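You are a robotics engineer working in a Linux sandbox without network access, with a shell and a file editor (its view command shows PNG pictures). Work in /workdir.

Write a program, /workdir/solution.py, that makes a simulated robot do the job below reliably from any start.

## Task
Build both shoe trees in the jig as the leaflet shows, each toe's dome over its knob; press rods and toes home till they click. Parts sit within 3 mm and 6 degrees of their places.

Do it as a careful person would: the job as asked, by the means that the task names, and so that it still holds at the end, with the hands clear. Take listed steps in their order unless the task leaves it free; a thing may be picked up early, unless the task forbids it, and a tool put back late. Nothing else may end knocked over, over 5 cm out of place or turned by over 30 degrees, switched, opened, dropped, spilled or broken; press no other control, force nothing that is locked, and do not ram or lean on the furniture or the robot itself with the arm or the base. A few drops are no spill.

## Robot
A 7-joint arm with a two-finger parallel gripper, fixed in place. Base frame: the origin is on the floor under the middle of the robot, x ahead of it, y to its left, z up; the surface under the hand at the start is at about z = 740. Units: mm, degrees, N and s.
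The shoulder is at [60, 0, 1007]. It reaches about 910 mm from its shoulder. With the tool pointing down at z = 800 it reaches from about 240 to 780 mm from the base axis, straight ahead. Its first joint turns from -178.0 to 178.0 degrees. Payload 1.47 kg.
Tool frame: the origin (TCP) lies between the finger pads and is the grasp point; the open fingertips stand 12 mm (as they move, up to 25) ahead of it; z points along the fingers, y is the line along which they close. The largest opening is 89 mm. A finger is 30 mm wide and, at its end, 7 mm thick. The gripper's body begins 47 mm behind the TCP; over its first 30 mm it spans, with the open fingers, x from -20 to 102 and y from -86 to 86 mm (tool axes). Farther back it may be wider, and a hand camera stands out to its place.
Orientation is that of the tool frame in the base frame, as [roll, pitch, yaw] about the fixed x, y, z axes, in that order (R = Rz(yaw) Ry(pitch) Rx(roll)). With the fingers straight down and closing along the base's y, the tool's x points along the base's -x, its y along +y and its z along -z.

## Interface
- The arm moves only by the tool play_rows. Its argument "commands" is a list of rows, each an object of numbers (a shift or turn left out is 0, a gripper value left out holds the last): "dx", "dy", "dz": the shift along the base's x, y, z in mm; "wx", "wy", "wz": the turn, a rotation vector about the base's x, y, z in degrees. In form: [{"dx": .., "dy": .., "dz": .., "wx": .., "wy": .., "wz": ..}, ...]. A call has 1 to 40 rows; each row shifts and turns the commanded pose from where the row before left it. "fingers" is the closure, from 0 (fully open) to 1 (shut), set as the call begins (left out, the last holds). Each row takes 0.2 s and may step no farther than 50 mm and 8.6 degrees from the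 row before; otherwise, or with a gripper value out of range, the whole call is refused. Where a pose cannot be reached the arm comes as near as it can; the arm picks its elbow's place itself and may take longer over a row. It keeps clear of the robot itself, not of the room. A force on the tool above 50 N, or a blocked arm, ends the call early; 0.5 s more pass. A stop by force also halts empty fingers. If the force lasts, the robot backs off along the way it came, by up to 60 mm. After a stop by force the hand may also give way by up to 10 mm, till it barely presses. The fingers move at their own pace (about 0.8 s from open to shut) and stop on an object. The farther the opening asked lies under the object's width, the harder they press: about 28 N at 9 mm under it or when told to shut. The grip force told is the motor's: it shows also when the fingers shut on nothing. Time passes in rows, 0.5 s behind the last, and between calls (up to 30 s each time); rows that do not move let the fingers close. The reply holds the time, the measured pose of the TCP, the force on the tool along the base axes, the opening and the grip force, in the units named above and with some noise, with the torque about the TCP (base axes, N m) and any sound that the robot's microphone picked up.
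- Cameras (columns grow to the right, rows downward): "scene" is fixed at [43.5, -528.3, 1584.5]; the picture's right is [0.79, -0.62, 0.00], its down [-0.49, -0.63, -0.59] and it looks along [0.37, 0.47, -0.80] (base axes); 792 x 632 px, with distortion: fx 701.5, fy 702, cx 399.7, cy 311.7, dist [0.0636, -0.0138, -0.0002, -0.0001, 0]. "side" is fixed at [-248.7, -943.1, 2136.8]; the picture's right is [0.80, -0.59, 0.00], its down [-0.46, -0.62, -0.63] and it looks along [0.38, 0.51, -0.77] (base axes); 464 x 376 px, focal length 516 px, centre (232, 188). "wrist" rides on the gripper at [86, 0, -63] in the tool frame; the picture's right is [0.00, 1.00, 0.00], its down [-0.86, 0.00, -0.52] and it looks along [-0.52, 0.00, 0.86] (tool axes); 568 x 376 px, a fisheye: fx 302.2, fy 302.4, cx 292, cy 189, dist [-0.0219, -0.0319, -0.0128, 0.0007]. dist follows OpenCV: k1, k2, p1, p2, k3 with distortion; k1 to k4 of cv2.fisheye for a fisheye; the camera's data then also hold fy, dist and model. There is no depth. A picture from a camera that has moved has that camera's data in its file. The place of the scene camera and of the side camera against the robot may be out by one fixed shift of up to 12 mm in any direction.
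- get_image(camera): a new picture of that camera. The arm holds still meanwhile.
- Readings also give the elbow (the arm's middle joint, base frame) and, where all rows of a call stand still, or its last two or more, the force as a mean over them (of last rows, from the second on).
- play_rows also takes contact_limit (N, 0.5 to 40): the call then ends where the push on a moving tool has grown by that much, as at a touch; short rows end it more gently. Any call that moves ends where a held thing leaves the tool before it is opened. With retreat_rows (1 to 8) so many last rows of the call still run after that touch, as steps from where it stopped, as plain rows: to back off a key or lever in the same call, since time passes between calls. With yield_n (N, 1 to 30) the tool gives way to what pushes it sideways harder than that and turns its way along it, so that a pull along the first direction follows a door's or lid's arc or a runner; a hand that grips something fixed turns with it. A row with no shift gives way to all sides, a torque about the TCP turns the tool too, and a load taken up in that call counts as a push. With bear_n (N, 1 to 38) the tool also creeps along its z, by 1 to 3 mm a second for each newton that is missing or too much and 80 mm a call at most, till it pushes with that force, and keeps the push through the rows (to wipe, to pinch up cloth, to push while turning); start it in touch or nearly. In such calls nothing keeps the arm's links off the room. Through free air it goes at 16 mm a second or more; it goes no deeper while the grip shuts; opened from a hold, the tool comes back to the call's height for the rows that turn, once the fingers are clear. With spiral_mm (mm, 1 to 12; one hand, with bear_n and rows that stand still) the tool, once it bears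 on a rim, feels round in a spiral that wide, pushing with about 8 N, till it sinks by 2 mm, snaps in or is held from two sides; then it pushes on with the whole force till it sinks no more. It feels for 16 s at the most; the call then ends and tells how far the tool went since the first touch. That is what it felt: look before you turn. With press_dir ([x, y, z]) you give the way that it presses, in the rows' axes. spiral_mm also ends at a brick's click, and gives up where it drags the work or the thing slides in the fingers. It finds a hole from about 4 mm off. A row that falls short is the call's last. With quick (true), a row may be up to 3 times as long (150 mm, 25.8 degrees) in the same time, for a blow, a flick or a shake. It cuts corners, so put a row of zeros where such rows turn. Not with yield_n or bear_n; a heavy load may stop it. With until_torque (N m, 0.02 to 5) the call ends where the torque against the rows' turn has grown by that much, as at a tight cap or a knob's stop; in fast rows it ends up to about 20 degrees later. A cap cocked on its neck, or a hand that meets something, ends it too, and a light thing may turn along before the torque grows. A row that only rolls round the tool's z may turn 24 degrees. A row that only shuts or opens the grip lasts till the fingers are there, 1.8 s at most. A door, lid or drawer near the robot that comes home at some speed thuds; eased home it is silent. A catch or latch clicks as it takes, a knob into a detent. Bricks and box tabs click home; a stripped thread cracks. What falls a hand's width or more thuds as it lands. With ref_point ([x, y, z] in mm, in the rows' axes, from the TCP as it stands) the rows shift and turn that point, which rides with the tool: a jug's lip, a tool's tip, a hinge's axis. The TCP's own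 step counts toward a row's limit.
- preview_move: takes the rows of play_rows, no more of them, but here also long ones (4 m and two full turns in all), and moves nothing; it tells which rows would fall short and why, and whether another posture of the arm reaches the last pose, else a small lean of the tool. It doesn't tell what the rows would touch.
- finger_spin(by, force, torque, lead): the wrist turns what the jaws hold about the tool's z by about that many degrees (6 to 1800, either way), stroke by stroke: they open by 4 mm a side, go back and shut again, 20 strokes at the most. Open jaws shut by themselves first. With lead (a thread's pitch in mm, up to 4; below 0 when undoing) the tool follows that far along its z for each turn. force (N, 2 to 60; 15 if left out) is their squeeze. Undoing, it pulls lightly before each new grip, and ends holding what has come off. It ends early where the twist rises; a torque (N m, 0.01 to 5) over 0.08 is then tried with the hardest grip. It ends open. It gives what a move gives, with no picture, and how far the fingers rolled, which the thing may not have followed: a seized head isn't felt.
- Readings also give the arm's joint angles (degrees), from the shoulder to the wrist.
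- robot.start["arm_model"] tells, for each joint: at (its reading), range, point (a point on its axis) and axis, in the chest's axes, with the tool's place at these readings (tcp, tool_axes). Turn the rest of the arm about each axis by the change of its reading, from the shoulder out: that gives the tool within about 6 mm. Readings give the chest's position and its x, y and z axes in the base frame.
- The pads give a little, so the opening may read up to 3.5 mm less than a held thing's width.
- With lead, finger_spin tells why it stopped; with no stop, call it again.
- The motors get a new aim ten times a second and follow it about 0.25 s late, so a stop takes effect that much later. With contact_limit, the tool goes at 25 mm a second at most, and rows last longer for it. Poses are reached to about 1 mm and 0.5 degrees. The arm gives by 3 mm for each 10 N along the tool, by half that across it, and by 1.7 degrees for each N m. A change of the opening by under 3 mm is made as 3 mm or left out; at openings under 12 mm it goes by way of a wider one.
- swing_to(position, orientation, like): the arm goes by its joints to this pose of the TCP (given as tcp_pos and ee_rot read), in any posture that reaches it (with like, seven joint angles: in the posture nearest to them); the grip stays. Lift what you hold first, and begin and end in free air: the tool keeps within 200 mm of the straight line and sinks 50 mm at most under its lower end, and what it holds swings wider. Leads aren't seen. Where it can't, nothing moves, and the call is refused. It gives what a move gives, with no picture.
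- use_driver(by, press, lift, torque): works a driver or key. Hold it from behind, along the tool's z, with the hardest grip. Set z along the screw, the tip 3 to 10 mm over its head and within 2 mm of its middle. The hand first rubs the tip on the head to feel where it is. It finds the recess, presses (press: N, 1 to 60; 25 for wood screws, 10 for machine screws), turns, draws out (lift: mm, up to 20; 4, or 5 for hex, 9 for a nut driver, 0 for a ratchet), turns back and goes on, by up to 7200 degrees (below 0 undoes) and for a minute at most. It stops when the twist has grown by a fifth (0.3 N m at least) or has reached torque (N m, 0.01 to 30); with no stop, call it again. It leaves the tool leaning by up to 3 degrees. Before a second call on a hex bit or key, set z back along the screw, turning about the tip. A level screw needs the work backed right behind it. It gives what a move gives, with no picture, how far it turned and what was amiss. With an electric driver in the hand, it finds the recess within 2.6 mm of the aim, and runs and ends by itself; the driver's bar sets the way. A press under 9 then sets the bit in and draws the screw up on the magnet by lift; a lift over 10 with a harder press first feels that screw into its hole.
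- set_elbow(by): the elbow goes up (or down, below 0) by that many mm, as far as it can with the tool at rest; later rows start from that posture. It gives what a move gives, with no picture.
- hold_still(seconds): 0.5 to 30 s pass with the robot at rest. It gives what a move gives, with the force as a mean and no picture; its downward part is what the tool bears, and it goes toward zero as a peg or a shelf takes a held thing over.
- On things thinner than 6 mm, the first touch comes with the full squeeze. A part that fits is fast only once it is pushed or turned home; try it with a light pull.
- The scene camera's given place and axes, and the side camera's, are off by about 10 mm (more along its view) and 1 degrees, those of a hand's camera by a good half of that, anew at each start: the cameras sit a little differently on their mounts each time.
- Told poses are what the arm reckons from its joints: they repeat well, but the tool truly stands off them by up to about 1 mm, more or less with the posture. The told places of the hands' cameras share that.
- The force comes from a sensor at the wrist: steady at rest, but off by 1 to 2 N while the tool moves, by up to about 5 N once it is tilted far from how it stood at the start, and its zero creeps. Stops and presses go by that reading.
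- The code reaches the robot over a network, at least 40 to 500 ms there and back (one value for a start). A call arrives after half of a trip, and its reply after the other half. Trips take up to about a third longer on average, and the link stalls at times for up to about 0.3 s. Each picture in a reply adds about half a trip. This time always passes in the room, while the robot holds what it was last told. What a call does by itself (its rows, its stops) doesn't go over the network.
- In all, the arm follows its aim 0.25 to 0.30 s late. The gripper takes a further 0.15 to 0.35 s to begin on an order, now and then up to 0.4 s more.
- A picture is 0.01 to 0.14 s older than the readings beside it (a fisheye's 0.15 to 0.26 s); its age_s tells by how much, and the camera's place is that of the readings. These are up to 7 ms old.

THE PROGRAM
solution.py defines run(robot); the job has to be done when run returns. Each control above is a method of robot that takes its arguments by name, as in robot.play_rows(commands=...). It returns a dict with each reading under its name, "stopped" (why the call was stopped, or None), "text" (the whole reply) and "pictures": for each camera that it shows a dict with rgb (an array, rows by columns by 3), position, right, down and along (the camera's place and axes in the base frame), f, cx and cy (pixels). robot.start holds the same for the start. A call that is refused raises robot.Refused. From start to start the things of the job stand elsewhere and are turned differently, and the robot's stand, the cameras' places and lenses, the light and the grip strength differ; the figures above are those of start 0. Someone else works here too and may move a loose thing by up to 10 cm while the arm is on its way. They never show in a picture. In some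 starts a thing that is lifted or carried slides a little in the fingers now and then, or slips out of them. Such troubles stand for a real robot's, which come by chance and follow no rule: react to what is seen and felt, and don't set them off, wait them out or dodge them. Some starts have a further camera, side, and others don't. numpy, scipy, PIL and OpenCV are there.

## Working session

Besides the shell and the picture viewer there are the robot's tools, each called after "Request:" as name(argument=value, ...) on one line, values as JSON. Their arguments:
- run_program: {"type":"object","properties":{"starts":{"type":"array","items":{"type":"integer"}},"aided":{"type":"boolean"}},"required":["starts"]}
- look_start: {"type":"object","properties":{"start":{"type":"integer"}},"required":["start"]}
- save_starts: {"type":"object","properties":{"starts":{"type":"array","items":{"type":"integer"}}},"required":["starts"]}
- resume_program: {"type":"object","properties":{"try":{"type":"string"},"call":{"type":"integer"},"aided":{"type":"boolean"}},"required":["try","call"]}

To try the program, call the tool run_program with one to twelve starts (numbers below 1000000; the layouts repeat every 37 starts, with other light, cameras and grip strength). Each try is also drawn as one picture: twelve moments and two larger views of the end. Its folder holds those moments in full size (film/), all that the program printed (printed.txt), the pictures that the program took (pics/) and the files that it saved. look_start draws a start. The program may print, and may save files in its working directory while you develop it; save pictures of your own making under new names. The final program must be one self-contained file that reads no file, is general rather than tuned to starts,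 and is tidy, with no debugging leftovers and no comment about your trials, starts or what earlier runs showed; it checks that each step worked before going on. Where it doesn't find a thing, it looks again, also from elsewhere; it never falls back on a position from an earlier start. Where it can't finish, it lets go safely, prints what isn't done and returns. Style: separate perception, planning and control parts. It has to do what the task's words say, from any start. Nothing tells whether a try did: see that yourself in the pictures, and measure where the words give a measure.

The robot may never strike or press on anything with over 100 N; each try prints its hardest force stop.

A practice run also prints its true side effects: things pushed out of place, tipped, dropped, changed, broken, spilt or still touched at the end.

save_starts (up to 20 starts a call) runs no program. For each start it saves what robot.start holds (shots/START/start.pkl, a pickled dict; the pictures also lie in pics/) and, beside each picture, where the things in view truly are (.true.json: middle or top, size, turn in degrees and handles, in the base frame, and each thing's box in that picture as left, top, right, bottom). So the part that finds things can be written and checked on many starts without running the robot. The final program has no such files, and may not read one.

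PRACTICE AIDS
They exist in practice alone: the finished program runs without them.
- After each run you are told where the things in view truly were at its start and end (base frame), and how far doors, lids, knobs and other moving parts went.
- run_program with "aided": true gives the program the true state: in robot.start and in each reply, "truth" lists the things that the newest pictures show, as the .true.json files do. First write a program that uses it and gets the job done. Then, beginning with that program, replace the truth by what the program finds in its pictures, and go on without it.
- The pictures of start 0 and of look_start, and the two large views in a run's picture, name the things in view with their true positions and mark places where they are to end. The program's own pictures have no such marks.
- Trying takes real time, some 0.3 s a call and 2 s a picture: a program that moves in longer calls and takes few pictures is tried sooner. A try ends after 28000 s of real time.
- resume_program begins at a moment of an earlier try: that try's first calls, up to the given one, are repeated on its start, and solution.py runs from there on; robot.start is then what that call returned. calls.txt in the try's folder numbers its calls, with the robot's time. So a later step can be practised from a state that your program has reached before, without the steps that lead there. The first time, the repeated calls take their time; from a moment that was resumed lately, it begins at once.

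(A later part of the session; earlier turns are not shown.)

```bash
cd /workdir && cat src/e_control.py; sed -n 1,300p src/f_job.py
```

```text
# ======================================================================================
# Control
# ======================================================================================

class Trouble(Exception):
    """A step did not go as planned, and may be tried again."""


class Stuck(Exception):
    """The job cannot go on."""


STILL = np.zeros(6)


def step_between(start, end):
    return np.r_[(end - start)[:3, 3], rotation_between(start, end)]


def stepped(pose, step):
    return moved(turned_about(pose, pose[:3, 3], step[3:]), step[:3])


class Hand:
    """Moves the robot, and keeps its latest readings and the pose that it was last sent to."""

    def __init__(self, robot):
        self.robot = robot
        self.mount_error = np.eye(4)
        self.clicks = 0
        self.gripped_at = None     # the opening at which a thing was gripped, for as long as it stays put
        self._read(robot.start)

    def _read(self, reply, aim=None):
        """Takes in a reply. The aim is what the rows add up to, where that is known; readings in free air improve it."""
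        self.reply, self.time = reply, reply['t']
        self.pose = frame(Rotation.from_euler('xyz', reply['ee_rot'], degrees=True).as_matrix(), reply['tcp_pos'])
        self.joints = np.array(reply['joint angles'])
        self.opening = reply['gripper_width']
        self.force = np.array(reply['ft_force'])
        self.clicks += 'snap' in str(reply.get('heard'))
        if self.gripped_at and ('left the tool' in str(reply.get('stopped')) or abs(self.opening - self.gripped_at) > 2.5):
            self.gripped_at = None
        if aim is None or distance(aim[:3, 3], self.pose[:3, 3]) > 15:
            self.aim, self._readings = self.pose, 1
        else:
            self.aim = aim
        return reply

    def rows(self, steps, **options):
        """Plays steps (shift and rotation vector each), in as many calls as it takes; tells why it stopped."""
        for first in range(0, len(steps), 40):
            batch = steps[first:first + 40]
            rows = [dict(zip(('dx', 'dy', 'dz', 'wx', 'wy', 'wz'), map(float, step))) for step in batch]
            reply = self.robot.play_rows(commands=rows, **options)
            as_told = not reply['stopped'] and not {'bear_n', 'yield_n'} & set(options)
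            self._read(reply, functools.reduce(stepped, batch, self.aim) if as_told else None)
            if reply['stopped']:
                break
        return self.reply['stopped']

    def follow(self, poses, stride=40.0, swing=7.5, **options):
        """Goes along closely spaced poses, easing in and out; the stride and the swing are a row's most."""
        poses = [self.aim, *poses]
        steps = [step_between(a, b) for a, b in zip(poses, poses[1:])]
        effort = np.cumsum([0] + [max(np.linalg.norm(s[:3]) / stride, np.linalg.norm(s[3:]) / swing) + 1e-6 for s in steps])
        pace = np.ones(int(np.ceil(effort[-1])) + 1)
        pace[[0, -1]] = 0.5
        stations = [self.aim]
        for at in np.cumsum(pace) / pace.sum() * effort[-1]:
            k = min(np.searchsorted(effort, at), len(steps)) - 1
            stations.append(stepped(poses[k], steps[k] * (at - effort[k]) / (effort[k + 1] - effort[k])))
        return self.rows([step_between(a, b) for a, b in zip(stations, stations[1:])] + [STILL], **options)

    def line(self, pose, stride=20.0, **options):
        return self.follow([pose], stride, **options)

    def trust_reading(self):
        """After a move through free air, the measured pose tells of the aim, give or take the joints' play."""
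        self._readings = min(self._readings + 1, 5) if distance(self.aim[:3, 3], self.pose[:3, 3]) < 1.8 else 1
        self.aim = stepped(self.aim, step_between(self.aim, self.pose) / self._readings)

    def feel(self, pose, stride, limit=4.0):
        """Goes straight to a pose, or as far as a touch; tells whether it was stopped."""
        return bool(self.line(pose, stride, contact_limit=limit))

    def press(self, force, depth):
        """Pushes straight down, till a click, the force or the depth, and eases off.

        The arm bends aside under load, so each step also takes the tool back to the line that it began on.
        """
        start, aim, clicks = self.pose, self.aim, self.clicks
        for _ in range(40):
            if self.clicks > clicks or self.force[2] > force or start[2, 3] - self.pose[2, 3] > depth:
                break
            step = 0.8 * step_between(self.pose, start)
            step[2] = -np.clip((force + 1 - self.force[2]) / 3, 0.5, 1.8)
            if self.rows([step]):
                break
        self.line(moved(aim, (self.pose[2, 3] - start[2, 3]) * Z), 3)

    def set_opening(self, opening):
        self.gripped_at = None
        self.rows([STILL] * 3, fingers=float(np.clip(1 - opening / WIDE_OPEN, 0, 1)))

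    def grip(self, width):
        """Shuts the fingers; tells whether they stop on something of this width."""
        self.set_opening(0)
        if -5 < self.opening - width < 3:
            self.gripped_at = self.opening
        return bool(self.gripped_at)

    def is_empty(self):
        """Whether fingers that were told to shut have nothing between them, once they have had the time."""
        if not self.gripped_at:
            self.rows([STILL] * 6)
        return self.opening < 2.5

    def swing(self, pose, joints):
        """Goes by the joints into a posture; tells whether the robot found a way there."""
        try:
            self._read(self.robot.swing_to(position=pose[:3, 3].tolist(), orientation=roll_pitch_yaw(pose), like=joints.tolist()))
        except self.robot.Refused:
            return False
        return not self.reply['stopped']

    def picture(self, camera='wrist'):
        data = self.robot.get_image(camera=camera)['pictures'][camera]
        return Picture(data, self.pose, self.opening, self.mount_error) if camera == 'wrist' else Picture(data)


# ======================================================================================
# The job
# ======================================================================================

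@dataclass
class Part:
    """How a kind of part is built in."""
    shape: Shape
    count: int
    lift: float                # so far up it is clear of where it stood
    entry: float               # so far over its place it meets what it goes into
    slack: tuple               # how far it may shift along, and turn about, the tool's axes in the fingers
    top: tuple = None          # where it is pressed home, if it clicks


PARTS = {part.shape: part for part in (
    Part(HEEL, 2, 30, 34.5, (4, 1.5, 5, 2, 6, 3)),
    Part(ROD, 4, 35, 25.5, (0.3, 1, 0.3, 0.5, 0.3, 0.01), (0, 0, ROD_LENGTH / 2)),
    Part(SPRING, 4, 50, 83.5, (0.3, 1, 0.3, 0.5, 0.3, 0.01)),
    Part(FERRULE, 4, 25, 38.5, (0.3, 1, 0.3, 0.5, 0.3, 0.01)),
    Part(TOE, 2, 30, 26.5, (4, 1.5, 5, 2, 6, 3), (0, -9, 126)))}
HOVER = 12.0                   # a part is looked at from this far over its entry
REACH = 950.0                  # nothing farther from the shoulder can be one of the job's things
PATIENCE = 900.0               # seconds for one part
SAG = 25.0                     # a part that has slipped may hang this much farther out of the fingers


@dataclass
class Load:
    """What the hand holds."""
    shape: Shape
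    grip: Grip
    pose: np.ndarray           # in the tool frame


class Scout:
    """Takes the hand through free air, looks with its camera, and keeps track of what stands where."""

    def __init__(self, robot):
        self.hand = Hand(robot)
        self.arm = ArmModel(robot.start)
        self.router = Router(self.arm)
        self.things = [Thing(PEDESTAL, shift(*self.arm.shoulder), 'fixed')]
        self.table = self.jig = self.load = None
        self.failed, self.doubted = [], []

    def known(self, shape, *wheres):
        return [thing for thing in self.things if thing.shape is shape and (not wheres or thing.where in wheres)]

    def others(self, without=None):
        return [thing for thing in self.things if thing is not without]

    def missing(self, shape):
        count = PARTS[shape].count if shape in PARTS else 1
        return count - len(self.known(shape)) - (self.load is not None and self.load.shape is shape)

    def planner(self, without=None):
        return Planner(self.arm, Obstacles(self.others(without)), self.table, self.failed)

    def straighten_arm(self):
        """Brings the elbow back on top, from where it has wandered."""
        joints = self.hand.joints
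        if abs(joints[2]) > 12 or joints[0] > self.arm.high[0]:
            upright = self.arm.solve_near(self.hand.pose[None], [joints + joints[2] * np.eye(7)[0]])[0]
            if not np.isnan(upright[0]):
                self.hand.swing(self.hand.pose, upright)

    def travel(self, pose):
        """Goes to a pose through free air."""
        hand, load, balls, carried = self.hand, self.load, hand_balls(self.hand.opening), None
        if load:
            sags = (0,) if hand.gripped_at else (0, SAG)
            balls = np.vstack([balls] + [balls_of(load.shape, shift(z=sag) @ load.pose) for sag in sags])
            carried = apply(load.pose, load.shape.centre)
        else:
            self.straighten_arm()
        goal = self.arm.solve(pose[None])[0]
        way = None if np.isnan(goal[0]) else self.router.route(hand.joints, goal, Obstacles(self.things), balls, carried)
        if way is None:
            raise Trouble('there is no clear way')
        stopped = hand.follow([*self.arm.forward(way[1:-1])[0], pose], 30.0 if load else 40.0)
        if not stopped and 2 < distance(hand.pose[:3, 3], pose[:3, 3]) < 15:
            hand.trust_reading()
            stopped = hand.feel(pose, 5)
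        hand.trust_reading()
        if stopped or distance(hand.pose[:3, 3], pose[:3, 3]) > 4:
            raise Trouble('it slipped in the fingers' if load and not hand.gripped_at else 'the arm was held up on its way')

    def views(self, poses, count=None):
        """Pictures from so many of the poses as can be reached with room to spare."""
        pictures = []
        for pose in poses:
            if len(pictures) != count and Obstacles(self.things).room(pose[None], hand_balls(WIDE_OPEN))[0] > 15:
                with contextlib.suppress(Trouble):
                    self.travel(pose)
                    if self.hand.opening < WIDE_OPEN - 10:
                        self.hand.set_opening(WIDE_OPEN)
                    pictures.append(self.hand.picture())
        return pictures

    def views_of(self, point, range_, count):
        """Pictures of a point from several sides."""
        away = heading(point - self.arm.shoulder)
        angles = itertools.product((0, 60, -60, 120, -120), (15, 35, 50))
        poses = {}
        for yaw, lean in angles:
            pose = looking_at(point, away + yaw, lean, range_)
            if yaw not in poses and not np.isnan(self.arm.solve(pose[None])[0, 0]):
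                poses[yaw] = pose
        return self.views(poses.values(), count)

    def sweep(self, yaw, ahead):
        """Pictures of the whole table, along a line so far ahead of the jig."""
        away = heading(-self.jig.pose[:, 1])
        return self.views([looking_at(apply(self.jig.pose, (x, -ahead, 0)), away + yaw, 30, 440) for x in range(-400, 401, 200)])

    def start_posture(self, pose):
        """Goes from the posture that the arm came in to one with the elbow on top."""
        joints = self.hand.joints
        upright = np.array([[joints[0], 3, joints[2], 85, 0, 90, joints[6]],
                            [joints[0] + joints[2], 3, 0, 85, 0, 90, joints[6] / 2]])
        if not self.hand.swing(pose, self.arm.solve(pose[None])[0]):
            for posture, tool in zip(upright, self.arm.forward(upright)[0]):
                self.hand.swing(tool, posture)

    def sight_jig(self):
        """Roughly finds the jig, with the fixed cameras or else by looking all round; ends over it."""
        def best_of(pictures):
            found = [find for find in map(find_jig, pictures) if find and find[1].support > 0.4]
            return max(found, key=lambda find: find[1].edges)[0] if found else None

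        hand, shoulder = self.hand, self.arm.shoulder
        hand.line(moved(hand.pose, (1130 - hand.pose[2, 3]) * Z), 40)
        fixed = [camera for camera in hand.robot.start['pictures'] if camera != 'wrist']
        jig = best_of([Picture(hand.robot.start['pictures'][camera]) for camera in fixed])
        away = heading(hand.pose[:3, 3] - shoulder if jig is None else -jig[:, 1])
        spots = [(*apply(shift(*shoulder) @ turn(Z, away + yaw), (500, 0, 0))[:2], TABLE_Z) for yaw in (0, 45, -45, 90, -90)]
        self.start_posture(looking_at(spots[0] if jig is None else jig[:3, 3], away, 30, 440))
        for spot in spots:
            if jig is None:
                jig = best_of(self.views_of(np.array(spot), 440, 1) + [hand.picture(camera) for camera in fixed])
        if jig is None:
            raise Stuck('the jig was not found')
        self.jig = Thing(JIG, jig, 'fixed')

    def calibrate(self, pictures):
        self.hand.mount_error, self.jig.pose, fit = calibrate(pictures, self.jig.pose, self.hand.mount_error)
        if fit.support < 0.5:
            raise Stuck('the jig was not made out')
        for picture in pictures:
            picture.correct(self.hand.mount_error)

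    def survey(self):
        """Finds everything on the table, and how the hand's camera sits."""
        self.sight_jig()
        self.things.append(self.jig)
        wide = self.sweep(0, 0)
        self.calibrate(wide)
        self.table = find_table(wide)
        if self.table is None:
            raise Stuck('the table was not made out')
        self.take_stock(wide)
        self.find_missing()
        away = heading(-self.jig.pose[:, 1])
        close = self.views([looking_at(apply(self.jig.pose, 25 * Z), away + yaw, lean, 240)
                            for yaw, lean in ((-125, 0), (-65, 10), (0, 30), (0, 0), (65, 10), (125, 0))])
        self.calibrate(wide + close)
        for thing in self.things:
            if thing.where == 'loose':
                self.confirm(thing, wide + close)

    def confirm(self, thing, pictures, spreads=None, reaches=(8, 4, 2), edges=12, support=0.55):
        """Improves a thing's pose by the pictures; tells whether it is there, or None if too few of its edges show."""
        views = [picture for picture in pictures if picture.has_view_of(thing.centre)]
        if not views:
            return None
        shape, others = thing.shape, self.others(thing)
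        pose, fit = refine(views, shape, thing.pose, spreads or shape.freedom(thing.pose), reaches, others)
        if not spreads and fit.support < 0.85:
            anew = refine(views, shape, shape.settled(thing.pose), shape.freedom(thing.pose), (14, *reaches), others)
            pose, fit = anew if anew[1].support > fit.support + 0.1 else (pose, fit)
        if fit.sought < edges:
            return None
        if fit.support < support:
            return False
        for other in self.things:
            if thing.shape is RACK and other.where == 'racked':
                other.pose = pose @ inverse(thing.pose) @ other.pose
        thing.pose = pose
        return True

    def forget(self, thing):
        self.things = [other for other in self.others(thing) if thing.shape is not RACK or other.where != 'racked']

    def doubt(self, thing):
        """Forgets a thing that a close look does not show; the next search passes over what looks like it there."""
        self.forget(thing)
        self.doubted.append(thing)
        raise Trouble('it is not where it was')

    def take_in(self, found):
        for thing in found:
            doubted = any(other.shape is thing.shape and distance(other.centre, thing.centre) < 6 for other in self.doubted)
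            new = not any(overlap(thing, other) for other in self.known(thing.shape))
            if self.missing(thing.shape) and new and not doubted and distance(thing.centre, self.arm.shoulder) < REACH:
                self.things.append(thing)

    def take_stock(self, pictures):
        """Adds the missing things that the pictures show; gives the loose parts among them."""
        before = list(self.things)
        leaflet = find_leaflet(pictures, self.jig.pose) if self.missing(LEAFLET) else None
        if leaflet is not None:
            self.things.append(Thing(LEAFLET, leaflet, 'fixed'))
        new_rack = find_rack(pictures, self.things[1:], self.table) if self.missing(RACK) else None
        if new_rack:
            self.things.append(new_rack)
        racks = self.known(RACK)
        for rack, shape in itertools.product(racks, filter(self.missing, (ROD, SPRING))):
            likely = sorted(racked(shape, rack.pose), key=lambda thing: -presence(pictures, thing))
            self.take_in(thing for thing in likely if new_rack or self.is_seen(thing, pictures))
        for shapes in ([HEEL, TOE], [FERRULE]) + ([ROD], [SPRING]) * len(racks):
            if any(map(self.missing, shapes)):
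                supports = [*racks, self.jig] if shapes[0].round and self.known(HEEL, 'built in') else []
                self.take_in(find_things(pictures, shapes, self.things[1:], self.table, supports))
        return [thing for thing in self.things if thing not in before and thing.where == 'loose' and thing.shape in PARTS]

    def is_seen(self, thing, pictures):
        """Whether the pictures show both the colour and the edges of a thing where it may be."""
        spreads = (1, 1, 2, 0.5, 0.5, 0.01 if thing.shape.round else 2)
        return presence(pictures, thing) > 0.15 and bool(self.confirm(thing, pictures, spreads, (5, 3, 2), support=0.62))

    def search(self, pictures, lenient):
        """Forgets the loose things that the pictures show to be gone, and looks closely at the missing ones that they show."""
        for thing in self.things:
            if thing.where == 'loose' and self.confirm(thing, pictures) is False:
                self.forget(thing)
        for _ in range(3):
            for thing in self.take_stock(pictures):
                close = self.views_of(thing.centre, 170 + thing.shape.radius, 3)
                if len(close) > 1:
                    self.forget(thing)
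                    for other in self.take_stock(close):
                        if distance(other.centre, thing.centre) > 60:
                            self.forget(other)
                    if not any(distance(other.centre, thing.centre) <= 60 for other in self.known(thing.shape, 'loose', 'racked')):
                        (self.things if lenient and self.missing(thing.shape) else self.doubted).append(thing)

    def find_missing(self, near=None):
        """Looks again, first near a point and then all over the table, till nothing is missing."""
        looks = [functools.partial(self.sweep, yaw, ahead) for yaw, ahead in ((0, 60), (45, -60), (-45, 0))]
        if near is not None:
            looks.insert(0, functools.partial(self.views_of, np.r_[near[:2], TABLE_Z], 300, 2))
        for look in looks:
            if any(map(self.missing, (LEAFLET, RACK, *PARTS))):
                if look is looks[-1]:
                    self.doubted.clear()
                self.search(look(), look is looks[-1])


class Handler(Scout):
    """Takes things up and puts them down."""

    def load_pose(self):
        return self.hand.pose @ self.load.pose

    def inspect(self):
        """Sees how the load sits in the fingers; gives the picture, with the load blanked out."""
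        hand, load = self.hand, self.load
        picture = hand.picture()
        near, far = (refine([picture], load.shape, self.load_pose(), PARTS[load.shape].slack, reaches, axes=hand.pose)
                     for reaches in ((4, 2), (14, 8, 4, 2)))
        pose, fit = far if far[1].support > max(0.7, near[1].support + 0.05) else near
        if fit.support > 0.6:
            load.pose = inverse(hand.pose) @ pose
        elif load.grip.fits and not load.shape.round:
            hand.gripped_at = None
        if not hand.gripped_at:
            raise Trouble('it slipped in the fingers')
        picture.clear[picture.covered(Thing(load.shape, self.load_pose()).solids, 4)] = 0
        return picture

    def approach(self, thing, transfer):
        """Goes near a thing and looks at it; gives the tool's pose for the grip, or None if the plan is out of date."""
        before = thing.pose
        self.hand.set_opening(transfer.grip.opening)
        self.travel(transfer.tool @ shift(z=-BACK_OFF))
        pictures = [self.hand.picture()]
        for rack in self.known(RACK) * (thing.where == 'racked'):
            if self.confirm(rack, pictures) is False:
                self.forget(rack)
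                raise Trouble('the rack is not where it was')
        if not self.confirm(thing, pictures, (1.5, 1.5, 0.3, 0.3, 0.3, 0.01) if thing.where == 'racked' else None):
            self.doubt(thing)
        tool = thing.pose @ inverse(before) @ transfer.tool
        change = step_between(transfer.tool, tool)
        return tool if np.linalg.norm(change[:3]) < 5 and np.linalg.norm(change[3:]) < 9 else None

    def take(self, thing, tool, grip):
```

```bash
cd /workdir && sed -n 300,560p src/f_job.py
```

```text
    def take(self, thing, tool, grip):
        """Closes in on a thing, grips it and lifts it clear; failing that, leaves it where it was."""
        hand = self.hand
        hand.line(tool @ shift(z=10 - BACK_OFF))
        hand.trust_reading()
        if hand.feel(tool @ shift(z=-5), 5, 6) or hand.feel(tool, 1.5):
            hand.line(moved(hand.aim, 0.5 * Z))
        self.forget(thing)
        gripping, in_hand = hand.aim, inverse(hand.pose) @ thing.pose
        seen = Thing(thing.shape, thing.pose)
        there = (self.confirm(seen, [hand.picture()], (2, 2, 0.3, 0.3, 0.3, 2), (6, 3, 2)) is not False
                 and distance(seen.centre, thing.centre) < 3 and distance(hand.pose[:3, 3], tool[:3, 3]) < 3.5)
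        if there and hand.grip(grip.width):
            hand.line(moved(gripping, PARTS[thing.shape].lift * Z), 10)
            if hand.gripped_at:
                self.load = Load(thing.shape, grip, in_hand)
                self.inspect()
                return
            if not hand.is_empty():
                hand.feel(gripping, 1.5)
        hand.set_opening(grip.opening)
        hand.line(hand.aim @ shift(z=-BACK_OFF))
        if thing.where == 'racked':
            self.things.append(thing)
        raise Trouble('it did not stay between the fingers' if there else 'it was not between the fingers')

    def release(self, where):
        """Lets the load go where it is and backs away."""
        thing = Thing(self.load.shape, self.load_pose(), where)
        self.hand.set_opening(self.load.grip.opening)
        self.load = None
        self.things.append(thing)
        self.hand.line(self.hand.aim @ shift(z=-BACK_OFF))
        return thing

    def put_down(self, tool):
        """Sets the load on the table, where it would be with the tool at this pose."""
        hand, place = self.hand, tool @ self.load.pose
        leeway = 0 if hand.gripped_at else SAG
        self.travel(moved(tool, (30 + leeway) * Z))
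        if hand.gripped_at:
            self.inspect()
        tool = place @ inverse(self.load.pose)
        if not hand.feel(moved(tool, 6 * Z), 5, 5):
            hand.feel(moved(tool, -8 * Z), 1)
        if hand.gripped_at and hand.pose[2, 3] > tool[2, 3] + 10:
            self.failed.append(tool)
            raise Trouble('something is in the way on the table')
        sure = hand.gripped_at
        thing = self.release('loose')
        thing.pose = thing.shape.settled(thing.pose)
        if not sure:
            self.forget(thing)
            self.find_missing(thing.centre)

    def put_away(self):
        """Lets go of the load on a free part of the table."""
        tool = self.planner().parking(self.load.shape, self.load.pose, self.load.grip, self.hand.pose[:3, 3])
        if tool is None:
            raise Trouble('there is no place to put it down')
        self.put_down(tool)

    def drag(self, thing):
        """Pulls a thing that cannot be gripped into the open, with the shut fingertips."""
        if not self.confirm(thing, self.views_of(thing.centre, 220, 2)):
            self.doubt(thing)
        hand, plan = self.hand, self.planner(thing).dragging(thing)
        if plan is None:
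            self.forget(thing)
            raise Trouble('the hand cannot get at it')
        self.failed.append(plan.tool)
        hand.set_opening(0)
        self.travel(moved(plan.tool, 25 * Z))
        if plan.raking:
            hand.feel(moved(plan.tool, -3 * Z), 1.5)
            hand.line(moved(hand.aim, 2 * Z))
            hand.feel(moved(hand.aim, plan.pull), 4, 8)
        elif hand.feel(moved(plan.tool, -12 * Z), 1.2):
            hand.line(moved(hand.aim, -2 * Z), 1)
            hand.feel(moved(hand.aim, plan.pull), 4, 15)
        hand.line(moved(hand.aim, 30 * Z), 10)
        hand.trust_reading()
        self.forget(thing)
        self.find_missing(thing.centre + plan.pull / 2)

    def fetch(self, shape, goal):
        """Ends with a part of this shape in the hand, gripped so that it can go to the goal."""
        lift, rise = PARTS[shape].lift, PARTS[shape].entry + HOVER
        for _ in range(8):
            if not self.known(shape, 'loose', 'racked'):
                self.find_missing()
            things = self.known(shape, 'loose', 'racked')
            if not things:
                raise Stuck(f'no more {shape.name}s are to be found')
            plans = [(plan, thing) for thing in things if (plan := self.planner(thing).transfer(thing, lift, goal, rise))]
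            if not plans:
                self.drag(min(things, key=lambda thing: distance(thing.centre, self.arm.shoulder)))
                continue
            transfer, thing = min(plans, key=lambda plan: plan[0].cost)
            self.failed.append(transfer.tool)        # till it has worked
            tool = self.approach(thing, transfer)
            if tool is not None:
                self.take(thing, tool, transfer.grip)
            self.failed.pop()
            if tool is None:
                continue
            if transfer.final:
                return
            tool = self.planner().stopover(shape, self.load.pose, transfer.grip, thing.centre, goal, rise)
            if tool is None:
                raise Trouble('there is no place to put it down for a new grip')
            self.put_down(tool)
        raise Trouble('no fit grip was reached')


class Builder(Handler):
    """Builds parts in, one at a time."""

    def insert(self, base, place):
        """Lowers the load into its place, given in the frame of what it goes into, till it touches bottom."""
        hand, load = self.hand, self.load
        entry = PARTS[load.shape].entry
        costs, tools = self.planner().leaving(load.shape, load.pose, load.grip, [base.pose @ place], entry + HOVER)
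        if np.isinf(costs[0]) or not load.grip.fits:
            self.put_away()
            raise Trouble('it cannot be built in as it is gripped')
        place = inverse(base.pose) @ tools[0] @ load.pose
        closing = unit(tools[0, :3, 1] * (1, 1, 0))

        def tool_at(height, along=0, across=0):
            return moved(base.pose @ place @ inverse(load.pose), height * Z + along * np.cross(closing, Z) + across * closing)

        self.travel(tool_at(entry + HOVER))
        for aside in SEARCH:
            picture = self.inspect()
            if load.shape is not TOE:
                self.confirm(base, [picture], (2, 2, 0.2, 0.1, 0.1, 2), (5, 3, 2), edges=55)
            hand.line(tool_at(entry + HOVER - 3, *aside), 5)
            hand.trust_reading()
            if not hand.feel(tool_at(entry - 9, *aside), 1.2) and not hand.feel(tool_at(7, *aside), 4):
                hand.feel(tool_at(-6, *aside), 1.2)
            if (self.load_pose() - base.pose @ place)[2, 3] < entry - 7 or hand.is_empty():
                return
            hand.line(tool_at(entry + HOVER), 5)
        hand.gripped_at = None
        raise Trouble('it did not go in')

    def stands(self, thing):
        """Whether a thing is seen at its pose; failing that from here, it is looked at from other sides."""
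        return (self.is_seen(thing, [self.hand.picture()])
                or any(self.is_seen(thing, [picture]) for picture in self.views_of(thing.centre, 190, 3)))

    def press_home(self, thing):
        """Presses on a part's top with the shut fingertips."""
        hand = self.hand
        tool = self.planner(thing).pressing(apply(thing.pose, PARTS[thing.shape].top), hand.pose)
        if tool is None:
            raise Trouble('its top is out of reach')
        hand.set_opening(0)
        self.travel(moved(tool, 25 * Z))
        if hand.feel(moved(tool, 8 * Z), 4) or hand.feel(moved(tool, -4 * Z), 1.2):
            hand.press(40, hand.pose[2, 3] - tool[2, 3] + 2)
        hand.line(moved(tool, 50 * Z), 10)

    def build_in(self, shape, base, place):
        """Gets a part into its place, whatever goes wrong on the way."""
        hand, part = self.hand, PARTS[shape]
        thing, clicks, troubled, deadline = None, hand.clicks, False, hand.time + PATIENCE
        for _ in range(12):
            if hand.time > deadline:
                break
            try:
                if troubled:
                    thing = self.recover(shape, base.pose @ place) or thing
                if thing is None:
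                    if not self.load:
                        self.fetch(shape, base.pose @ place)
                    clicks = hand.clicks
                    self.insert(base, place)
                    if part.top and hand.gripped_at:
                        hand.press(16, (self.load_pose() - base.pose @ place)[2, 3] + 5)
                    thing = self.release('built in')
                    thing.pose = base.pose @ place
                if not self.stands(thing):
                    self.forget(thing)
                    thing = None
                    raise Trouble('it is not seen in its place')
                if part.top and hand.clicks == clicks:
                    self.press_home(thing)
                    if hand.clicks == clicks:
                        raise Trouble('it did not click')
                return
            except Trouble as trouble:
                print(f'Trouble with a {shape.name}: {trouble}.')
                troubled = True
        raise Stuck(f'a {shape.name} could not be built in')

    def recover(self, shape, goal):
        """Comes clear after a mishap, puts down what has slipped in the fingers, and finds what has gone astray.

        Gives the part, if it has dropped into its own place.
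        """
        hand = self.hand
        near = hand.pose[:3, 3]
        if self.load and hand.is_empty():
            self.load = None
        hand.feel(moved(hand.aim, 30 * Z), 5, 10)
        if self.load and not hand.gripped_at:
            self.put_away()
        if self.missing(shape) and not self.load and distance(near[:2], goal[:2, 3]) < 130:
            thing = Thing(shape, goal, 'built in')
            self.things.append(thing)
            if self.stands(thing):
                return thing
            self.forget(thing)
        if not self.load:
            self.find_missing(near)
        return None

    def withdraw(self):
        """Lets go of what is held, and takes the hand well clear of the work."""
        if self.load and self.hand.is_empty():
            self.load = None
        for _ in range(3):
            with contextlib.suppress(Trouble):
                if self.load:
                    self.put_away()
                self.travel(looking_at(apply(self.jig.pose, 100 * Z), heading(-self.jig.pose[:, 1]), 40, 380))
                return self.hand.set_opening(WIDE_OPEN)


# Where to try in turn for a part's place: offsets along the pads, where a part can slide, and across them.
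SEARCH = [(0, 0), (0, 0), (2, 0), (-2, 0), (4, 0), (-4, 0), (0, 2), (0, -2), (6, 0), (-6, 0), (8, 0), (-8, 0),
          (2.5, 2), (-2.5, -2), (2.5, -2), (-2.5, 2)]


def run(robot):
    builder = Builder(robot)
    stages = {'heels': (HEEL, 0), 'rods': (ROD, 29.0), 'springs': (SPRING, SPRING_LENGTH / 2),
              'ferrules': (FERRULE, SPRING_LENGTH + FERRULE_LENGTH / 2), 'toes': (TOE, SPRING_LENGTH + FERRULE_LENGTH)}
    undone = list(stages)
    try:
        builder.survey()
        for name, (shape, height) in stages.items():
            if shape is HEEL:
                places = [(builder.jig, shift(x, 0, PLATE_HEIGHT + HEEL_HEIGHT)) for x in (-SOCKET_X, SOCKET_X)]
            else:
                sides = (-HOLE_X, HOLE_X) if shape.round else (0,)
                places = [(heel, shift(x, 0, height)) for heel in builder.known(HEEL, 'built in') for x in sides]
            for base, place in places:
                builder.build_in(shape, base, place)
            undone.remove(name)
        if not all(map(builder.stands, builder.known(TOE, 'built in'))):
            undone.append('toes')
            raise Stuck('a toe is no longer seen in its place')
    except (Stuck, robot.Refused) as trouble:
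        print(f'Stopped, as {trouble}. Not done: the {", ".join(undone)}.')
    else:
        print('Both shoe trees are built.')
    if builder.jig:
        builder.withdraw()
```

```bash
cd /workdir && cat src/c_see.py
```

```text
# ======================================================================================
# Perception
# ======================================================================================

MOUNT = frame(np.array([[0, -0.85604, -0.51691], [1, 0, 0], [0, -0.51691, 0.85604]]), (86.2, 0, -63.7))
WIDE_OPEN = 88.8


def fingertip(opening):
    """How far the fingertips stand ahead of the TCP; they swing forward as they shut."""
    return float(np.interp(opening, (0, 10, 22, 45, 67, 89), (23.5, 24.0, 24.2, 22.7, 18.3, 11.5)))


class Lens:
    """Maps points in a camera's frame to pixels, and pixels to rays."""

    def __init__(self, data):
        self.focal = np.array([data['f'], data.get('fy', data['f'])])
        self.middle = np.array([data['cx'], data['cy']])
        self.fisheye = data.get('model') == 'fisheye'
        dist = np.asarray(data.get('dist', np.zeros(5)), float)
        self.terms = np.r_[dist[3::-1], 1] if self.fisheye else np.r_[dist[4], dist[1], dist[0], 1]

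    def project(self, points):
        off_axis = np.hypot(points[..., 0], points[..., 1]) + 1e-9
        r = np.minimum(np.arctan2(off_axis, points[..., 2]), 1.25)
        r = r if self.fisheye else np.tan(r)
        return points[..., :2] * (r * np.polyval(self.terms, r * r) / off_axis)[..., None] * self.focal + self.middle

    def rays(self, pixels):
        xy = (np.asarray(pixels, float) - self.middle) / self.focal
        seen = np.linalg.norm(xy, axis=-1, keepdims=True) + 1e-9
        r = seen
        for _ in range(8):
            r = np.minimum(seen / np.polyval(self.terms, r * r), 1.25)
        angle = r if self.fisheye else np.arctan(r)
        return np.concatenate([xy / seen * np.sin(angle), np.cos(angle)], -1)


class Picture:
    """One picture with its camera's pose, and which of its pixels show the room and not the hand."""

    def __init__(self, data, tool=None, opening=None, mount_error=np.eye(4)):
        self.rgb = np.asarray(data['rgb'], np.float32)
        self.lens = Lens(data)
        axes = Rotation.from_matrix(np.array([data['right'], data['down'], data['along']]).T).as_matrix()
        self.told = frame(axes, data['position'])
        self.tool = None
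        if tool is not None:
            self.tool = frame(axes @ MOUNT[:3, :3].T, tool[:3, 3])
            self.told = self.tool @ MOUNT
        self.opening = opening
        self._masks = None
        self.correct(mount_error)

    def correct(self, mount_error):
        self.pose = self.told @ mount_error
        self.eye = self.pose[:3, 3]
        self.clear = np.ones(self.rgb.shape[:2], np.uint8)
        if self.lens.fisheye:
            rows, columns = np.indices(self.clear.shape)
            self.clear[np.hypot(columns - self.lens.middle[0], rows - self.lens.middle[1]) > 283] = 0
        if self.tool is not None:
            self._hide_fingers()

    def _hide_fingers(self):
        tip, inner = fingertip(self.opening), self.opening / 2
        parts = (((inner, inner + 7), (tip - 45, tip)), ((inner, inner + 13), (tip - 45, tip - 15)),
                 ((inner, inner + 24), (tip - 60, tip - 36)))
        for side, (ys, zs) in itertools.product((-1, 1), parts):
            corners = list(itertools.product((-16, 16), side * np.array(ys), zs))
            self.clear[self.covered([apply(self.tool, corners)], 2)] = 0

    def covered(self, solids, margin=0):
        """The pixels that convex solids cover."""
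        mask = np.zeros(self.rgb.shape[:2], np.uint8)
        for points in solids:
            outline = self.project(along_loop(rim_of(points, self.eye), count=60)[0]).round().astype(np.int32)
            cv2.fillPoly(mask, [outline], 1)
            cv2.polylines(mask, [outline], True, 1, 2 * margin + 1)
        return mask > 0

    def project(self, points):
        return self.lens.project(apply(inverse(self.pose), points))

    def on_level(self, pixels, z):
        """Where the rays through these pixels meet the level plane at height z."""
        rays = self.lens.rays(pixels) @ self.pose[:3, :3].T
        return self.eye + rays * ((z - self.eye[2]) / np.minimum(rays[..., 2:], -1e-3))

    def sample(self, image, pixels, outside=0):
        columns, rows = np.moveaxis(np.rint(pixels).astype(int), -1, 0)
        inside = (columns >= 0) & (columns < image.shape[1]) & (rows >= 0) & (rows < image.shape[0])
        return np.where(inside, image[rows * inside, columns * inside], outside)

    def shows(self, points):
        return self.sample(self.clear, self.project(points)) > 0

    def has_view_of(self, point):
        return bool(self.shows(point)) and angle_between(point - self.eye, self.pose[:3, 2]) < 48

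    def mask(self, *colours):
        if self._masks is None:
            self._masks = colour_masks(self.rgb)
        return np.any([self._masks[colour] for colour in colours], axis=0)


def colour_masks(rgb):
    """Sorts pixels by their colour against that of the table top, the bluest large surface; that takes out the light's tint."""
    logs = np.log(cv2.GaussianBlur(rgb, (0, 0), 0.9) + 4)
    red, blue, light = logs[..., 0] - logs[..., 1], logs[..., 2] - logs[..., 1], logs.mean(2)
    lit = light >= min(3.8, np.median(light))
    bluest = lit & (np.abs(blue - red - np.percentile((blue - red)[lit], 93)) < 0.08)
    red, blue, level = red - np.median(red[bluest]), blue - np.median(blue[bluest]), np.median(light[bluest])
    table = (np.hypot(red, blue) < 0.09) & (light > level - 0.6)
    weight = cv2.blur(table.astype(np.float32), (61, 61))
    around = (cv2.blur(light * table, (61, 61)) + 0.02 * level) / (weight + 0.02)
    ruddy = red > 0.19 - 0.55 * blue
    dark = (light < around - 0.42) & (np.hypot(red - 0.08, blue + 0.08) < 0.2)
    warm = (red > 0.2) & (blue < -0.3)
    streaks = warm & (cv2.morphologyEx(warm.astype(np.uint8), cv2.MORPH_OPEN, np.ones((7, 7), np.uint8)) == 0)
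    return dict(table=table & ~dark, dark=dark,
                green=(red < -0.08) & (blue < -0.09) & (red + blue < -0.27),
                wood=ruddy & (red > 0.33) & (red < 0.4 - 1.1 * blue),
                beige=~ruddy & warm & (blue > -0.68),
                brass=~ruddy & (red > 0.1) & ((blue <= -0.68) | streaks),        # blur pales a thin rod
                grey=~table & ~dark & (np.hypot(red - 0.15, blue + 0.15) < 0.14))


# ---- Fitting a shape to the edges in pictures ----------------------------------------

# For each cue, the weights of log red, green and blue in a measure that falls across its outline.
CUES = dict(wood=(1, -1, 0), green=(-1, 1, 0), beige=(0.6, 0.2, -0.8), brass=(0, 0.6, -0.6),
            paper=(0.8, 0, -0.5), dark=(-0.15, -0.15, -0.15), any=(0, 0, 0))


def rim_of(points, eye):
    """The corners of a convex solid that make its outline as seen from the eye, in order."""
    ahead = unit(points.mean(0) - eye)
    right = unit(np.cross(ahead, X if abs(ahead[0]) < 0.7 else Y))
    rays = points - eye
    flat = np.c_[rays @ right, rays @ np.cross(ahead, right)] / np.maximum(rays @ ahead, 1.0)[:, None]
    return points[cv2.convexHull(np.float32(flat * 1000), returnPoints=False).ravel()]


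def along_loop(corners, step=None, count=None):
    """Evenly spaced points on a closed outline, with its direction at each."""
    sides = np.roll(corners, -1, 0) - corners
    ends = np.cumsum(np.linalg.norm(sides, axis=1) + 1e-9)
    count = count or max(8, int(ends[-1] / step))
    at = (np.arange(count) + 0.5) * ends[-1] / count
    side = np.searchsorted(ends, at)
    direction = unit(sides[side])
    return corners[side] + sides[side] - direction * (ends[side] - at)[:, None], direction


def behind(points, rim, eye):
    """Which of the points lie, as seen from the eye, inside the outline given by a rim."""
    planes = unit(np.cross(rim - eye, np.roll(rim, -1, 0) - eye))
    planes *= np.sign(planes @ (rim.mean(0) - eye))[:, None]
    return (unit(points - eye) @ planes.T).min(1) > -0.006


def model_edges(shape, eye):
    """Points on the edges that show from the eye, each edge's direction, a point inside it, and its cue."""
    step = max(0.012 * distance(eye, shape.centre), 1.0)
    rims = [rim_of(points, eye) for points, _ in shape.solids]
    found = []
    for k, (solid, cue) in enumerate(shape.solids):
        points, directions = along_loop(rims[k], step)
        keep = np.ones(len(points), bool)
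        for other in set(range(len(rims))) - {k}:
            if other > 0 or shape is HEEL:
                keep &= ~behind(points, rims[other], eye)
        found.append((points[keep], directions[keep], solid.mean(0), cue))
    for marking in shape.markings:
        middle = marking.corners.mean(0)
        if unit(eye - middle) @ marking.normal > 0.3:
            found.append((*along_loop(marking.corners, step * 0.7), middle, marking.cue))
    return [np.vstack([np.broadcast_to(CUES[part[3]] if k == 3 else part[k], part[0].shape) for part in found])
            for k in range(4)]


def find_edges(picture, pixels, normals, cues, reach):
    """Looks along each normal for the edge that suits the cue: its offset in pixels, and whether there is one."""
    steps = np.arange(-reach - 3, reach + 3.01, 0.5)
    grid = (pixels[:, None] + normals[:, None] * steps[None, :, None]).astype(np.float32)
    across = (normals[:, None, ::-1] * (1, -1)).astype(np.float32)
    colours = sum(cv2.remap(picture.rgb, grid + k * across, None, cv2.INTER_LINEAR, borderMode=cv2.BORDER_REPLICATE)
                  for k in (-1, 0, 1)) / 3
    slope = np.linalg.norm(gaussian_filter1d(colours, 1.5, axis=1, order=1), axis=2)
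    logs = np.log(gaussian_filter1d(colours, 1.0, axis=1) + 6)
    change = logs[:, 2:-10] - logs[:, 10:-2]
    fall = np.where(cues.any(1)[:, None], np.einsum('nsc,nc->ns', change, cues), np.abs(change).mean(2) / 2)
    inner = slope[:, 6:-6]
    peaks = (inner >= slope[:, 5:-7]) & (inner >= slope[:, 7:-5]) & (fall > 0.05)
    merit = peaks * np.sqrt(inner) * np.minimum(fall, 0.25) * (1 - 0.5 * (steps[6:-6] / reach) ** 2)
    best, rows = merit.argmax(1) + 6, np.arange(len(pixels))
    left, top, right = slope[rows, best - 1], slope[rows, best], slope[rows, best + 1]
    offsets = steps[best] + 0.5 * np.clip(0.5 * (left - right) / (left - 2 * top + right - 1e-9), -1, 1)
    return offsets, (merit.max(1) > 0) & (picture.sample(picture.clear, pixels + normals * offsets[:, None]) > 0)


@dataclass
class Match:
    """The edges of one shape found in one picture."""
    points: np.ndarray
    pixels: np.ndarray
    normals: np.ndarray
    sought: int


def blocked(eye, points, things):
    """Which points are hidden from the eye by the boxes of things."""
    hidden = np.zeros(len(points), bool)
    for pose, half in (box for thing in things for box in thing.boxes):
        start, ends = apply(inverse(pose), eye), apply(inverse(pose), points)
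        crossings = (np.array([-half, half])[:, None] - start) / (ends - start + 1e-9)
        enter, leave = crossings.min(0).max(1), crossings.max(0).min(1)
        hidden |= (enter < leave) & (enter < 1) & (leave > 0)
    return hidden


def match_edges(picture, shape, in_camera, reach, others=()):
    points, directions, insides, cues = model_edges(shape, inverse(in_camera)[:3, 3])
    pixels, ahead, inside = (picture.lens.project(apply(in_camera, p)) for p in (points, points + 0.2 * directions, insides))
    normals = unit((ahead - pixels)[:, ::-1] * (1, -1))
    normals *= np.where(np.sum(normals * (pixels - inside), 1) < 0, -1, 1)[:, None]
    seen = np.all([picture.sample(picture.clear, pixels + k * normals) > 0 for k in (-2, 0, 2)], axis=0)
    seen &= ~blocked(picture.eye, apply(picture.pose @ in_camera, points), others)
    points, pixels, normals, cues = points[seen], pixels[seen], normals[seen], cues[seen]
    if not seen.any():
        return Match(points, pixels, normals, 0)
    offsets, found = find_edges(picture, pixels, normals, cues, reach)
    return Match(points[found], (pixels + normals * offsets[:, None])[found], normals[found], len(points))


@dataclass
class Fit:
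    values: np.ndarray
    support: float             # the share of the edges in view that were found where they should be
    edges: int                 # how many edge points those are
    sought: int                # and how many were in view


def fit_edges(pictures, shape, in_cameras, spreads, reaches, start=None, others=()):
    """Finds the parameters that lay a shape on its edges in each picture.

    in_cameras(values) gives the shape's pose in each camera; spreads tells how far each value may be from 0.
    One more value is fitted along with them: by how many pixels blur makes outlines look wider.
    """
    spreads = np.r_[spreads, 0.4]
    values = np.zeros(len(spreads)) if start is None else np.r_[start, 0]

    def misses(at):
        return at[-1] + np.concatenate([np.sum((picture.lens.project(apply(pose, match.points)) - match.pixels) * match.normals, 1)
                                        for picture, pose, match in zip(pictures, in_cameras(at), matches)])

    for reach in reaches:
        matches = [match_edges(picture, shape, pose, reach, others) for picture, pose in zip(pictures, in_cameras(values))]
        miss = misses(values)
        slopes = np.array([(misses(values + 0.01 * step) - miss) / 0.01 for step in np.eye(len(values))]).T
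        step = np.zeros(len(values))
        for scale in np.geomspace(reach / 2, max(0.5, reach / 6), 5):
            weights = 1 / (1 + ((miss + slopes @ step) / scale) ** 2) / max(1.0, reach / 4) ** 2
            firmness = slopes.T @ (slopes * weights[:, None]) + np.diag(spreads ** -2.0)
            step = -np.linalg.solve(firmness, slopes.T @ (weights * miss) + values / spreads ** 2)
        values = np.r_[(values + step)[:-1], np.clip(values[-1] + step[-1], -1, 1)]
    good, sought = float(np.sum(1 / (1 + (misses(values) / 1.5) ** 4))), sum(match.sought for match in matches)
    return Fit(values, good / max(1, sought), int(good), sought)


def coiling(picture, pose, others=()):
    """How clearly, from 0 to 1, a picture shows the stripes of a spring's coils at a pose."""
    centre, axis = pose[:3, 3], pose[:3, 2]
    across = unit(np.cross(axis, centre - picture.eye))
    points = centre + np.arange(-18, 18, 0.4)[:, None] * axis + np.linspace(-4.5, 4.5, 5)[:, None, None] * across
    light = np.log(cv2.remap(picture.rgb, np.float32(picture.project(points)), None, cv2.INTER_LINEAR).mean(2) + 20)
    stripes = np.abs(gaussian_filter1d(light, 1) - gaussian_filter1d(light, 5))
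    stripes = stripes[picture.shows(points) & ~blocked(picture.eye, points.reshape(-1, 3), others).reshape(stripes.shape)]
    return np.interp(np.percentile(stripes, 60), (0.015, 0.06), (0, 1)) if len(stripes) > 100 else 0.0


def refine(pictures, shape, pose, spreads, reaches, others=(), axes=np.eye(4)):
    """Improves a pose by shifts along, and turns about, the given axes through the shape's centre."""
    pivot = frame(axes[:3, :3], apply(pose, shape.centre))
    rest = inverse(pivot) @ pose
    to_cameras = [inverse(picture.pose) @ pivot for picture in pictures]
    fit = fit_edges(pictures, shape, lambda values: [to_camera @ nudge(values) @ rest for to_camera in to_cameras],
                    spreads, reaches, others=others)
    pose = pivot @ nudge(fit.values) @ rest
    if shape is SPRING:        # its outline is ragged, so its coils count too
        beside = [other for other in others if distance(other.centre[:2], pose[:2, 3]) > 5]
        fit.support += 0.5 * (1 - fit.support) * np.mean([coiling(picture, pose, beside) for picture in pictures])
    return pose, fit


def calibrate(pictures, jig_pose, mount_error):
    """Finds how the hand's camera sits on its mount, and the jig's pose, from several pictures of the jig."""
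    known = np.r_[mount_error[:3, 3], rotation_between(np.eye(4), mount_error)]
    views = [inverse(picture.told) @ jig_pose for picture in pictures]

    def in_cameras(values):
        return [inverse(nudge(values[:6] + values[12 + 6 * k:18 + 6 * k])) @ view @ nudge(values[6:12])
                for k, view in enumerate(views)]

    spreads = np.r_[10, 10, 10, 1, 1, 1, 30, 30, 1.0, 0.05, 0.05, 10, np.tile([0.3, 0.3, 0.3, 0.04, 0.04, 0.04], len(views))]
    fit = fit_edges(pictures, JIG, in_cameras, spreads, (30, 20, 10, 5, 3, 2, 2),
                    np.r_[known, np.zeros(len(spreads) - 6)])
    return nudge(fit.values[:6]), jig_pose @ nudge(fit.values[6:12]), fit


# ---- Finding things without knowing where they are -----------------------------------

def blobs(mask, smallest):
    """The connected patches of a mask, each with its holes filled, as (pixels, outline)."""
    closed = cv2.morphologyEx(mask.astype(np.uint8), cv2.MORPH_CLOSE, np.ones((3, 3), np.uint8))
    for outline in cv2.findContours(closed, cv2.RETR_EXTERNAL, cv2.CHAIN_APPROX_NONE)[0]:
        if cv2.contourArea(outline) >= smallest:
            yield cv2.drawContours(np.zeros_like(closed), [outline], -1, 1, -1)


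def guesses(picture, patch, shape, rest, level, count):
    """The poses of a shape, resting on a level in a given way, whose outlines lie best on a patch's rim."""
    unknown = picture.clear == 0
    inward = cv2.distanceTransform(patch, cv2.DIST_L2, 3)
    outward = cv2.distanceTransform(((patch == 0) & ~unknown).astype(np.uint8), cv2.DIST_L2, 3)
    inside = np.argwhere(patch)[:, ::-1]
    middle = inside.mean(0)
    seeds = inside[((inside - inside[0]) % max(1, int(np.sqrt(len(inside)) / 14)) == 0).all(1)]
    height = apply(shape.resting(rest, 0, 0, 0, level), shape.centre)[2]
    spot = picture.on_level(middle, height)
    size = shape.radius * picture.lens.focal[0] / distance(picture.eye, spot)
    cost = np.where(unknown, 0.1, np.minimum(inward / size, 0.2) + np.minimum(2 * outward / size, 0.6))
    found = []
    for yaw in range(0, shape.turn_range(rest), 12):
        rim = rim_of(apply(shape.resting(rest, *spot[:2], yaw, level), shape.points), picture.eye)
        outline = along_loop(picture.project(rim), count=36)[0] - middle
        costs = picture.sample(cost, seeds[:, None] + outline, 0.15).mean(1)
        found.append((costs.min(), *picture.on_level(seeds[costs.argmin()], height)[:2], yaw))
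    chosen = []
    for guess in sorted(found):
        if all(abs(wrap(other[3] - guess[3])) > 30 for other in chosen):
            chosen.append(guess)
    return [shape.resting(rest, *guess[1:], level) for guess in chosen[:count]]


def find_jig(picture):
    """The best pose for the jig in a picture, with its fit; None where nothing green is of its size."""
    green = picture.mask('green') & (picture.clear > 0)
    near_green = cv2.dilate(green.astype(np.uint8), np.ones((7, 7), np.uint8))
    best = None
    for patch in blobs(near_green, 300):
        spots = picture.on_level(np.argwhere((patch > 0) & green)[:, ::-1], TABLE_Z + PLATE_HEIGHT)
        middle, sides, angle = cv2.minAreaRect(np.float32(spots[:, :2]))
        if not (150 < max(sides) < 330 and 70 < min(sides) < 170):
            continue
        for yaw in angle + np.array([0, 180]) + (90 if sides[1] > sides[0] else 0):
            pose, fit = refine([picture], JIG, shift(*middle, TABLE_Z) @ turn(Z, yaw),
                               (30, 30, 10, 0.5, 0.5, 20), (16, 8, 4, 3, 2))
            if best is None or fit.support > best[1].support:
                best = shift(*pose[:2, 3], TABLE_Z) @ turn(Z, heading(pose[:, 0])), fit
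    return best


def find_table(pictures):
    """The outline of the blue table top, as far as the pictures show it."""
    spots = []
    for picture in pictures:
        blue = cv2.erode((picture.mask('table') & (picture.clear > 0)).astype(np.uint8), np.ones((9, 9), np.uint8))
        for patch in blobs(blue, 15000):
            spots.append(picture.on_level(np.argwhere(patch)[::7, ::-1], TABLE_Z))
    return cv2.convexHull(np.float32(np.vstack(spots)[:, :2])) if spots else None


def inside_by(outline, point):
    return cv2.pointPolygonTest(outline, (float(point[0]), float(point[1])), True)


def find_leaflet(pictures, jig):
    """The leaflet's pose, from the straight line near the jig along which paper meets the table; or None."""
    spots = []
    for picture in pictures:
        by_table = cv2.dilate(picture.mask('table').astype(np.uint8), np.ones((5, 5), np.uint8)) > 0
        paper = cv2.morphologyEx(picture.mask('grey').astype(np.uint8), cv2.MORPH_OPEN, np.ones((3, 3), np.uint8))
        for patch in blobs(paper & picture.clear, 1200):
            spots.append(picture.on_level(np.argwhere((patch > 0) & by_table)[:, ::-1], TABLE_Z))
    if not spots:
        return None
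    spots = np.unique((np.vstack(spots) / 3).round(), axis=0) * 3
    best = 25, None
    for yaw in np.arange(-40, 40):
        local = apply(inverse(jig @ turn(Z, yaw)), spots)
        for y in np.arange(-330, -70, 3):
            cells = np.unique((local[np.abs(local[:, 1] - y) < 3, 0] / 6).round()) * 6
            cells = cells[np.abs(cells - np.median(cells)) < 0.75 * LEAFLET_WIDTH] if len(cells) else cells
            if len(cells) > best[0]:
                best = len(cells), jig @ turn(Z, yaw) @ shift((cells[1] + cells[-2]) / 2, y) @ turn(X, LEAFLET_LEAN)
    return None if best[1] is None else refine(pictures, LEAFLET, best[1], (30, 30, 0.3, 0.1, 0.1, 30), (6, 3, 2))[0]


def overlap(thing, other):
    """Whether either thing has its middle inside the other."""
    return any(np.all((low <= point) & (point <= high))
               for a, b in ((thing, other), (other, thing))
               for point in [apply(inverse(a.pose), b.centre)] for low, high in a.shape.boxes)


def patches_of(picture, shapes, solids, outline, level):
    """The patches within an outline that have the shapes' colour and about their size, and are none of the solids."""
    colours = picture.mask(*shapes[0].colours) & (picture.clear > 0) & ~picture.covered(solids, 2)
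    for patch in blobs(colours, 12):
        middle = np.argwhere(patch)[:, ::-1].mean(0)
        spot = picture.on_level(middle, level + 15)
        area = patch.sum() * (distance(spot, picture.eye) / picture.lens.focal[0]) ** 2
        slant = angle_between(spot - picture.eye, -Z)
        if slant < 62 and inside_by(outline, spot) > -25 and any(0.3 < area / shape.area < 3.5 for shape in shapes):
            yield slant, picture, patch


def explain(pictures, picture, patch, shapes, known, level):
    """The thing, resting on a level or propped up from it, that best accounts for a patch; and how well, from 0 to 1."""
    def judged(shape, rest, pose, views, reaches, propped=False):
        spreads = (30, 30, 15, 15, 15, 30) if propped else shape.freedom(pose)
        pose, fit = refine(views, shape, pose, spreads, reaches, known * (len(views) > 1))
        outline = picture.covered(Thing(shape, pose).solids) & (picture.clear > 0)
        shared = np.sum(outline & (patch > 0))
        likeness = (shared / max(1, outline.sum()) * shared / patch.sum()) ** 0.35
        if distance(picture.eye, pose[:3, 3]) > 260:
            odds = 1.0 if rest == 'upright' else shape.toppled
        else:
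            odds = 0.7 + 0.3 * coiling(picture, pose) if shape is SPRING and rest != 'upright' else 1.0
        return fit.support * likeness * odds - 0.08 * propped, shape, rest, pose

    def score_of(trial):
        return trial[0]

    trials = [judged(shape, rest, pose, [picture], (8, 4, 2)) for shape in shapes for rest in shape.rests
              for pose in guesses(picture, patch, shape, rest, level, 8 if shape is HEEL and rest == 'upright' else 2)]
    best = sorted(trials, key=score_of)[-4:]
    views = [view for view in pictures if view is picture or view.has_view_of(best[-1][3][:3, 3])]
    trials = [judged(*trial[1:], views, (4, 2)) for trial in best]
    if len(views) > 1 and max(map(score_of, trials)) < 0.8:
        trials += [judged(*trial[1:], views, (20, 12, 8, 4, 2), True) for trial in best[-2:] if trial[1] is not FERRULE]
    score, shape, _, pose = max(trials, key=score_of)
    return Thing(shape, pose), score


def find_things(pictures, shapes, known, table, supports=()):
    """The things of these shapes, all of one colour, that rest on the table or on the supports; the surest first."""
    found = []
    for support in (None, *supports):
        outline, level = table, TABLE_Z
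        if support:
            outline, level = cv2.convexHull(np.float32(support.solids[0][:, :2])), support.solids[0][:, 2].max()
        solids = [solid for thing in known for solid in thing.solids[thing is support:]]
        patches = [patch for picture in pictures for patch in patches_of(picture, shapes, solids, outline, level)]
        for _, picture, patch in sorted(patches, key=lambda entry: entry[0]):
            taken = picture.covered([solid for thing, score in found if score > 0.7 for solid in thing.solids], 2)
            if np.sum(patch & ~taken) > 0.35 * patch.sum():
                found.append(explain(pictures, picture, patch & ~taken, shapes, known, level))
    chosen = []
    for thing, score in sorted(found, key=lambda entry: -entry[1]):
        if score > 0.55 and not any(overlap(thing, other) for other in known + chosen):
            chosen.append(thing)
    return chosen


def presence(pictures, thing):
    """The share of a thing's outline, as far as it is in view, that has its colour in the best of the pictures."""
    shares = []
    for picture in pictures:
        outline = picture.covered(thing.solids) & (picture.clear > 0)
        if picture.has_view_of(thing.centre) and outline.any():
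            shares.append(picture.mask(*thing.shape.colours)[outline].mean())
    return float(np.mean(shares)) if shares else 0.0


def racked(shape, rack):
    """The rods or springs as they would stand in the rack."""
    y, z = (-RACK_ROW, 5 + ROD_LENGTH / 2) if shape is ROD else (RACK_ROW, RACK_HEIGHT + SPRING_LENGTH / 2)
    return [Thing(shape, rack @ shift(x, y, z), 'racked') for x in RACK_PLACES]


def find_rack(pictures, known, table):
    """The rack, turned so that its rods are in the right row; or None."""
    for rack in find_things(pictures, [RACK], known, table):
        rack.pose = max((rack.pose, rack.pose @ turn(Z, 180)),
                        key=lambda pose: sum(presence(pictures, rod) for rod in racked(ROD, pose)))
        return rack
    return None
```

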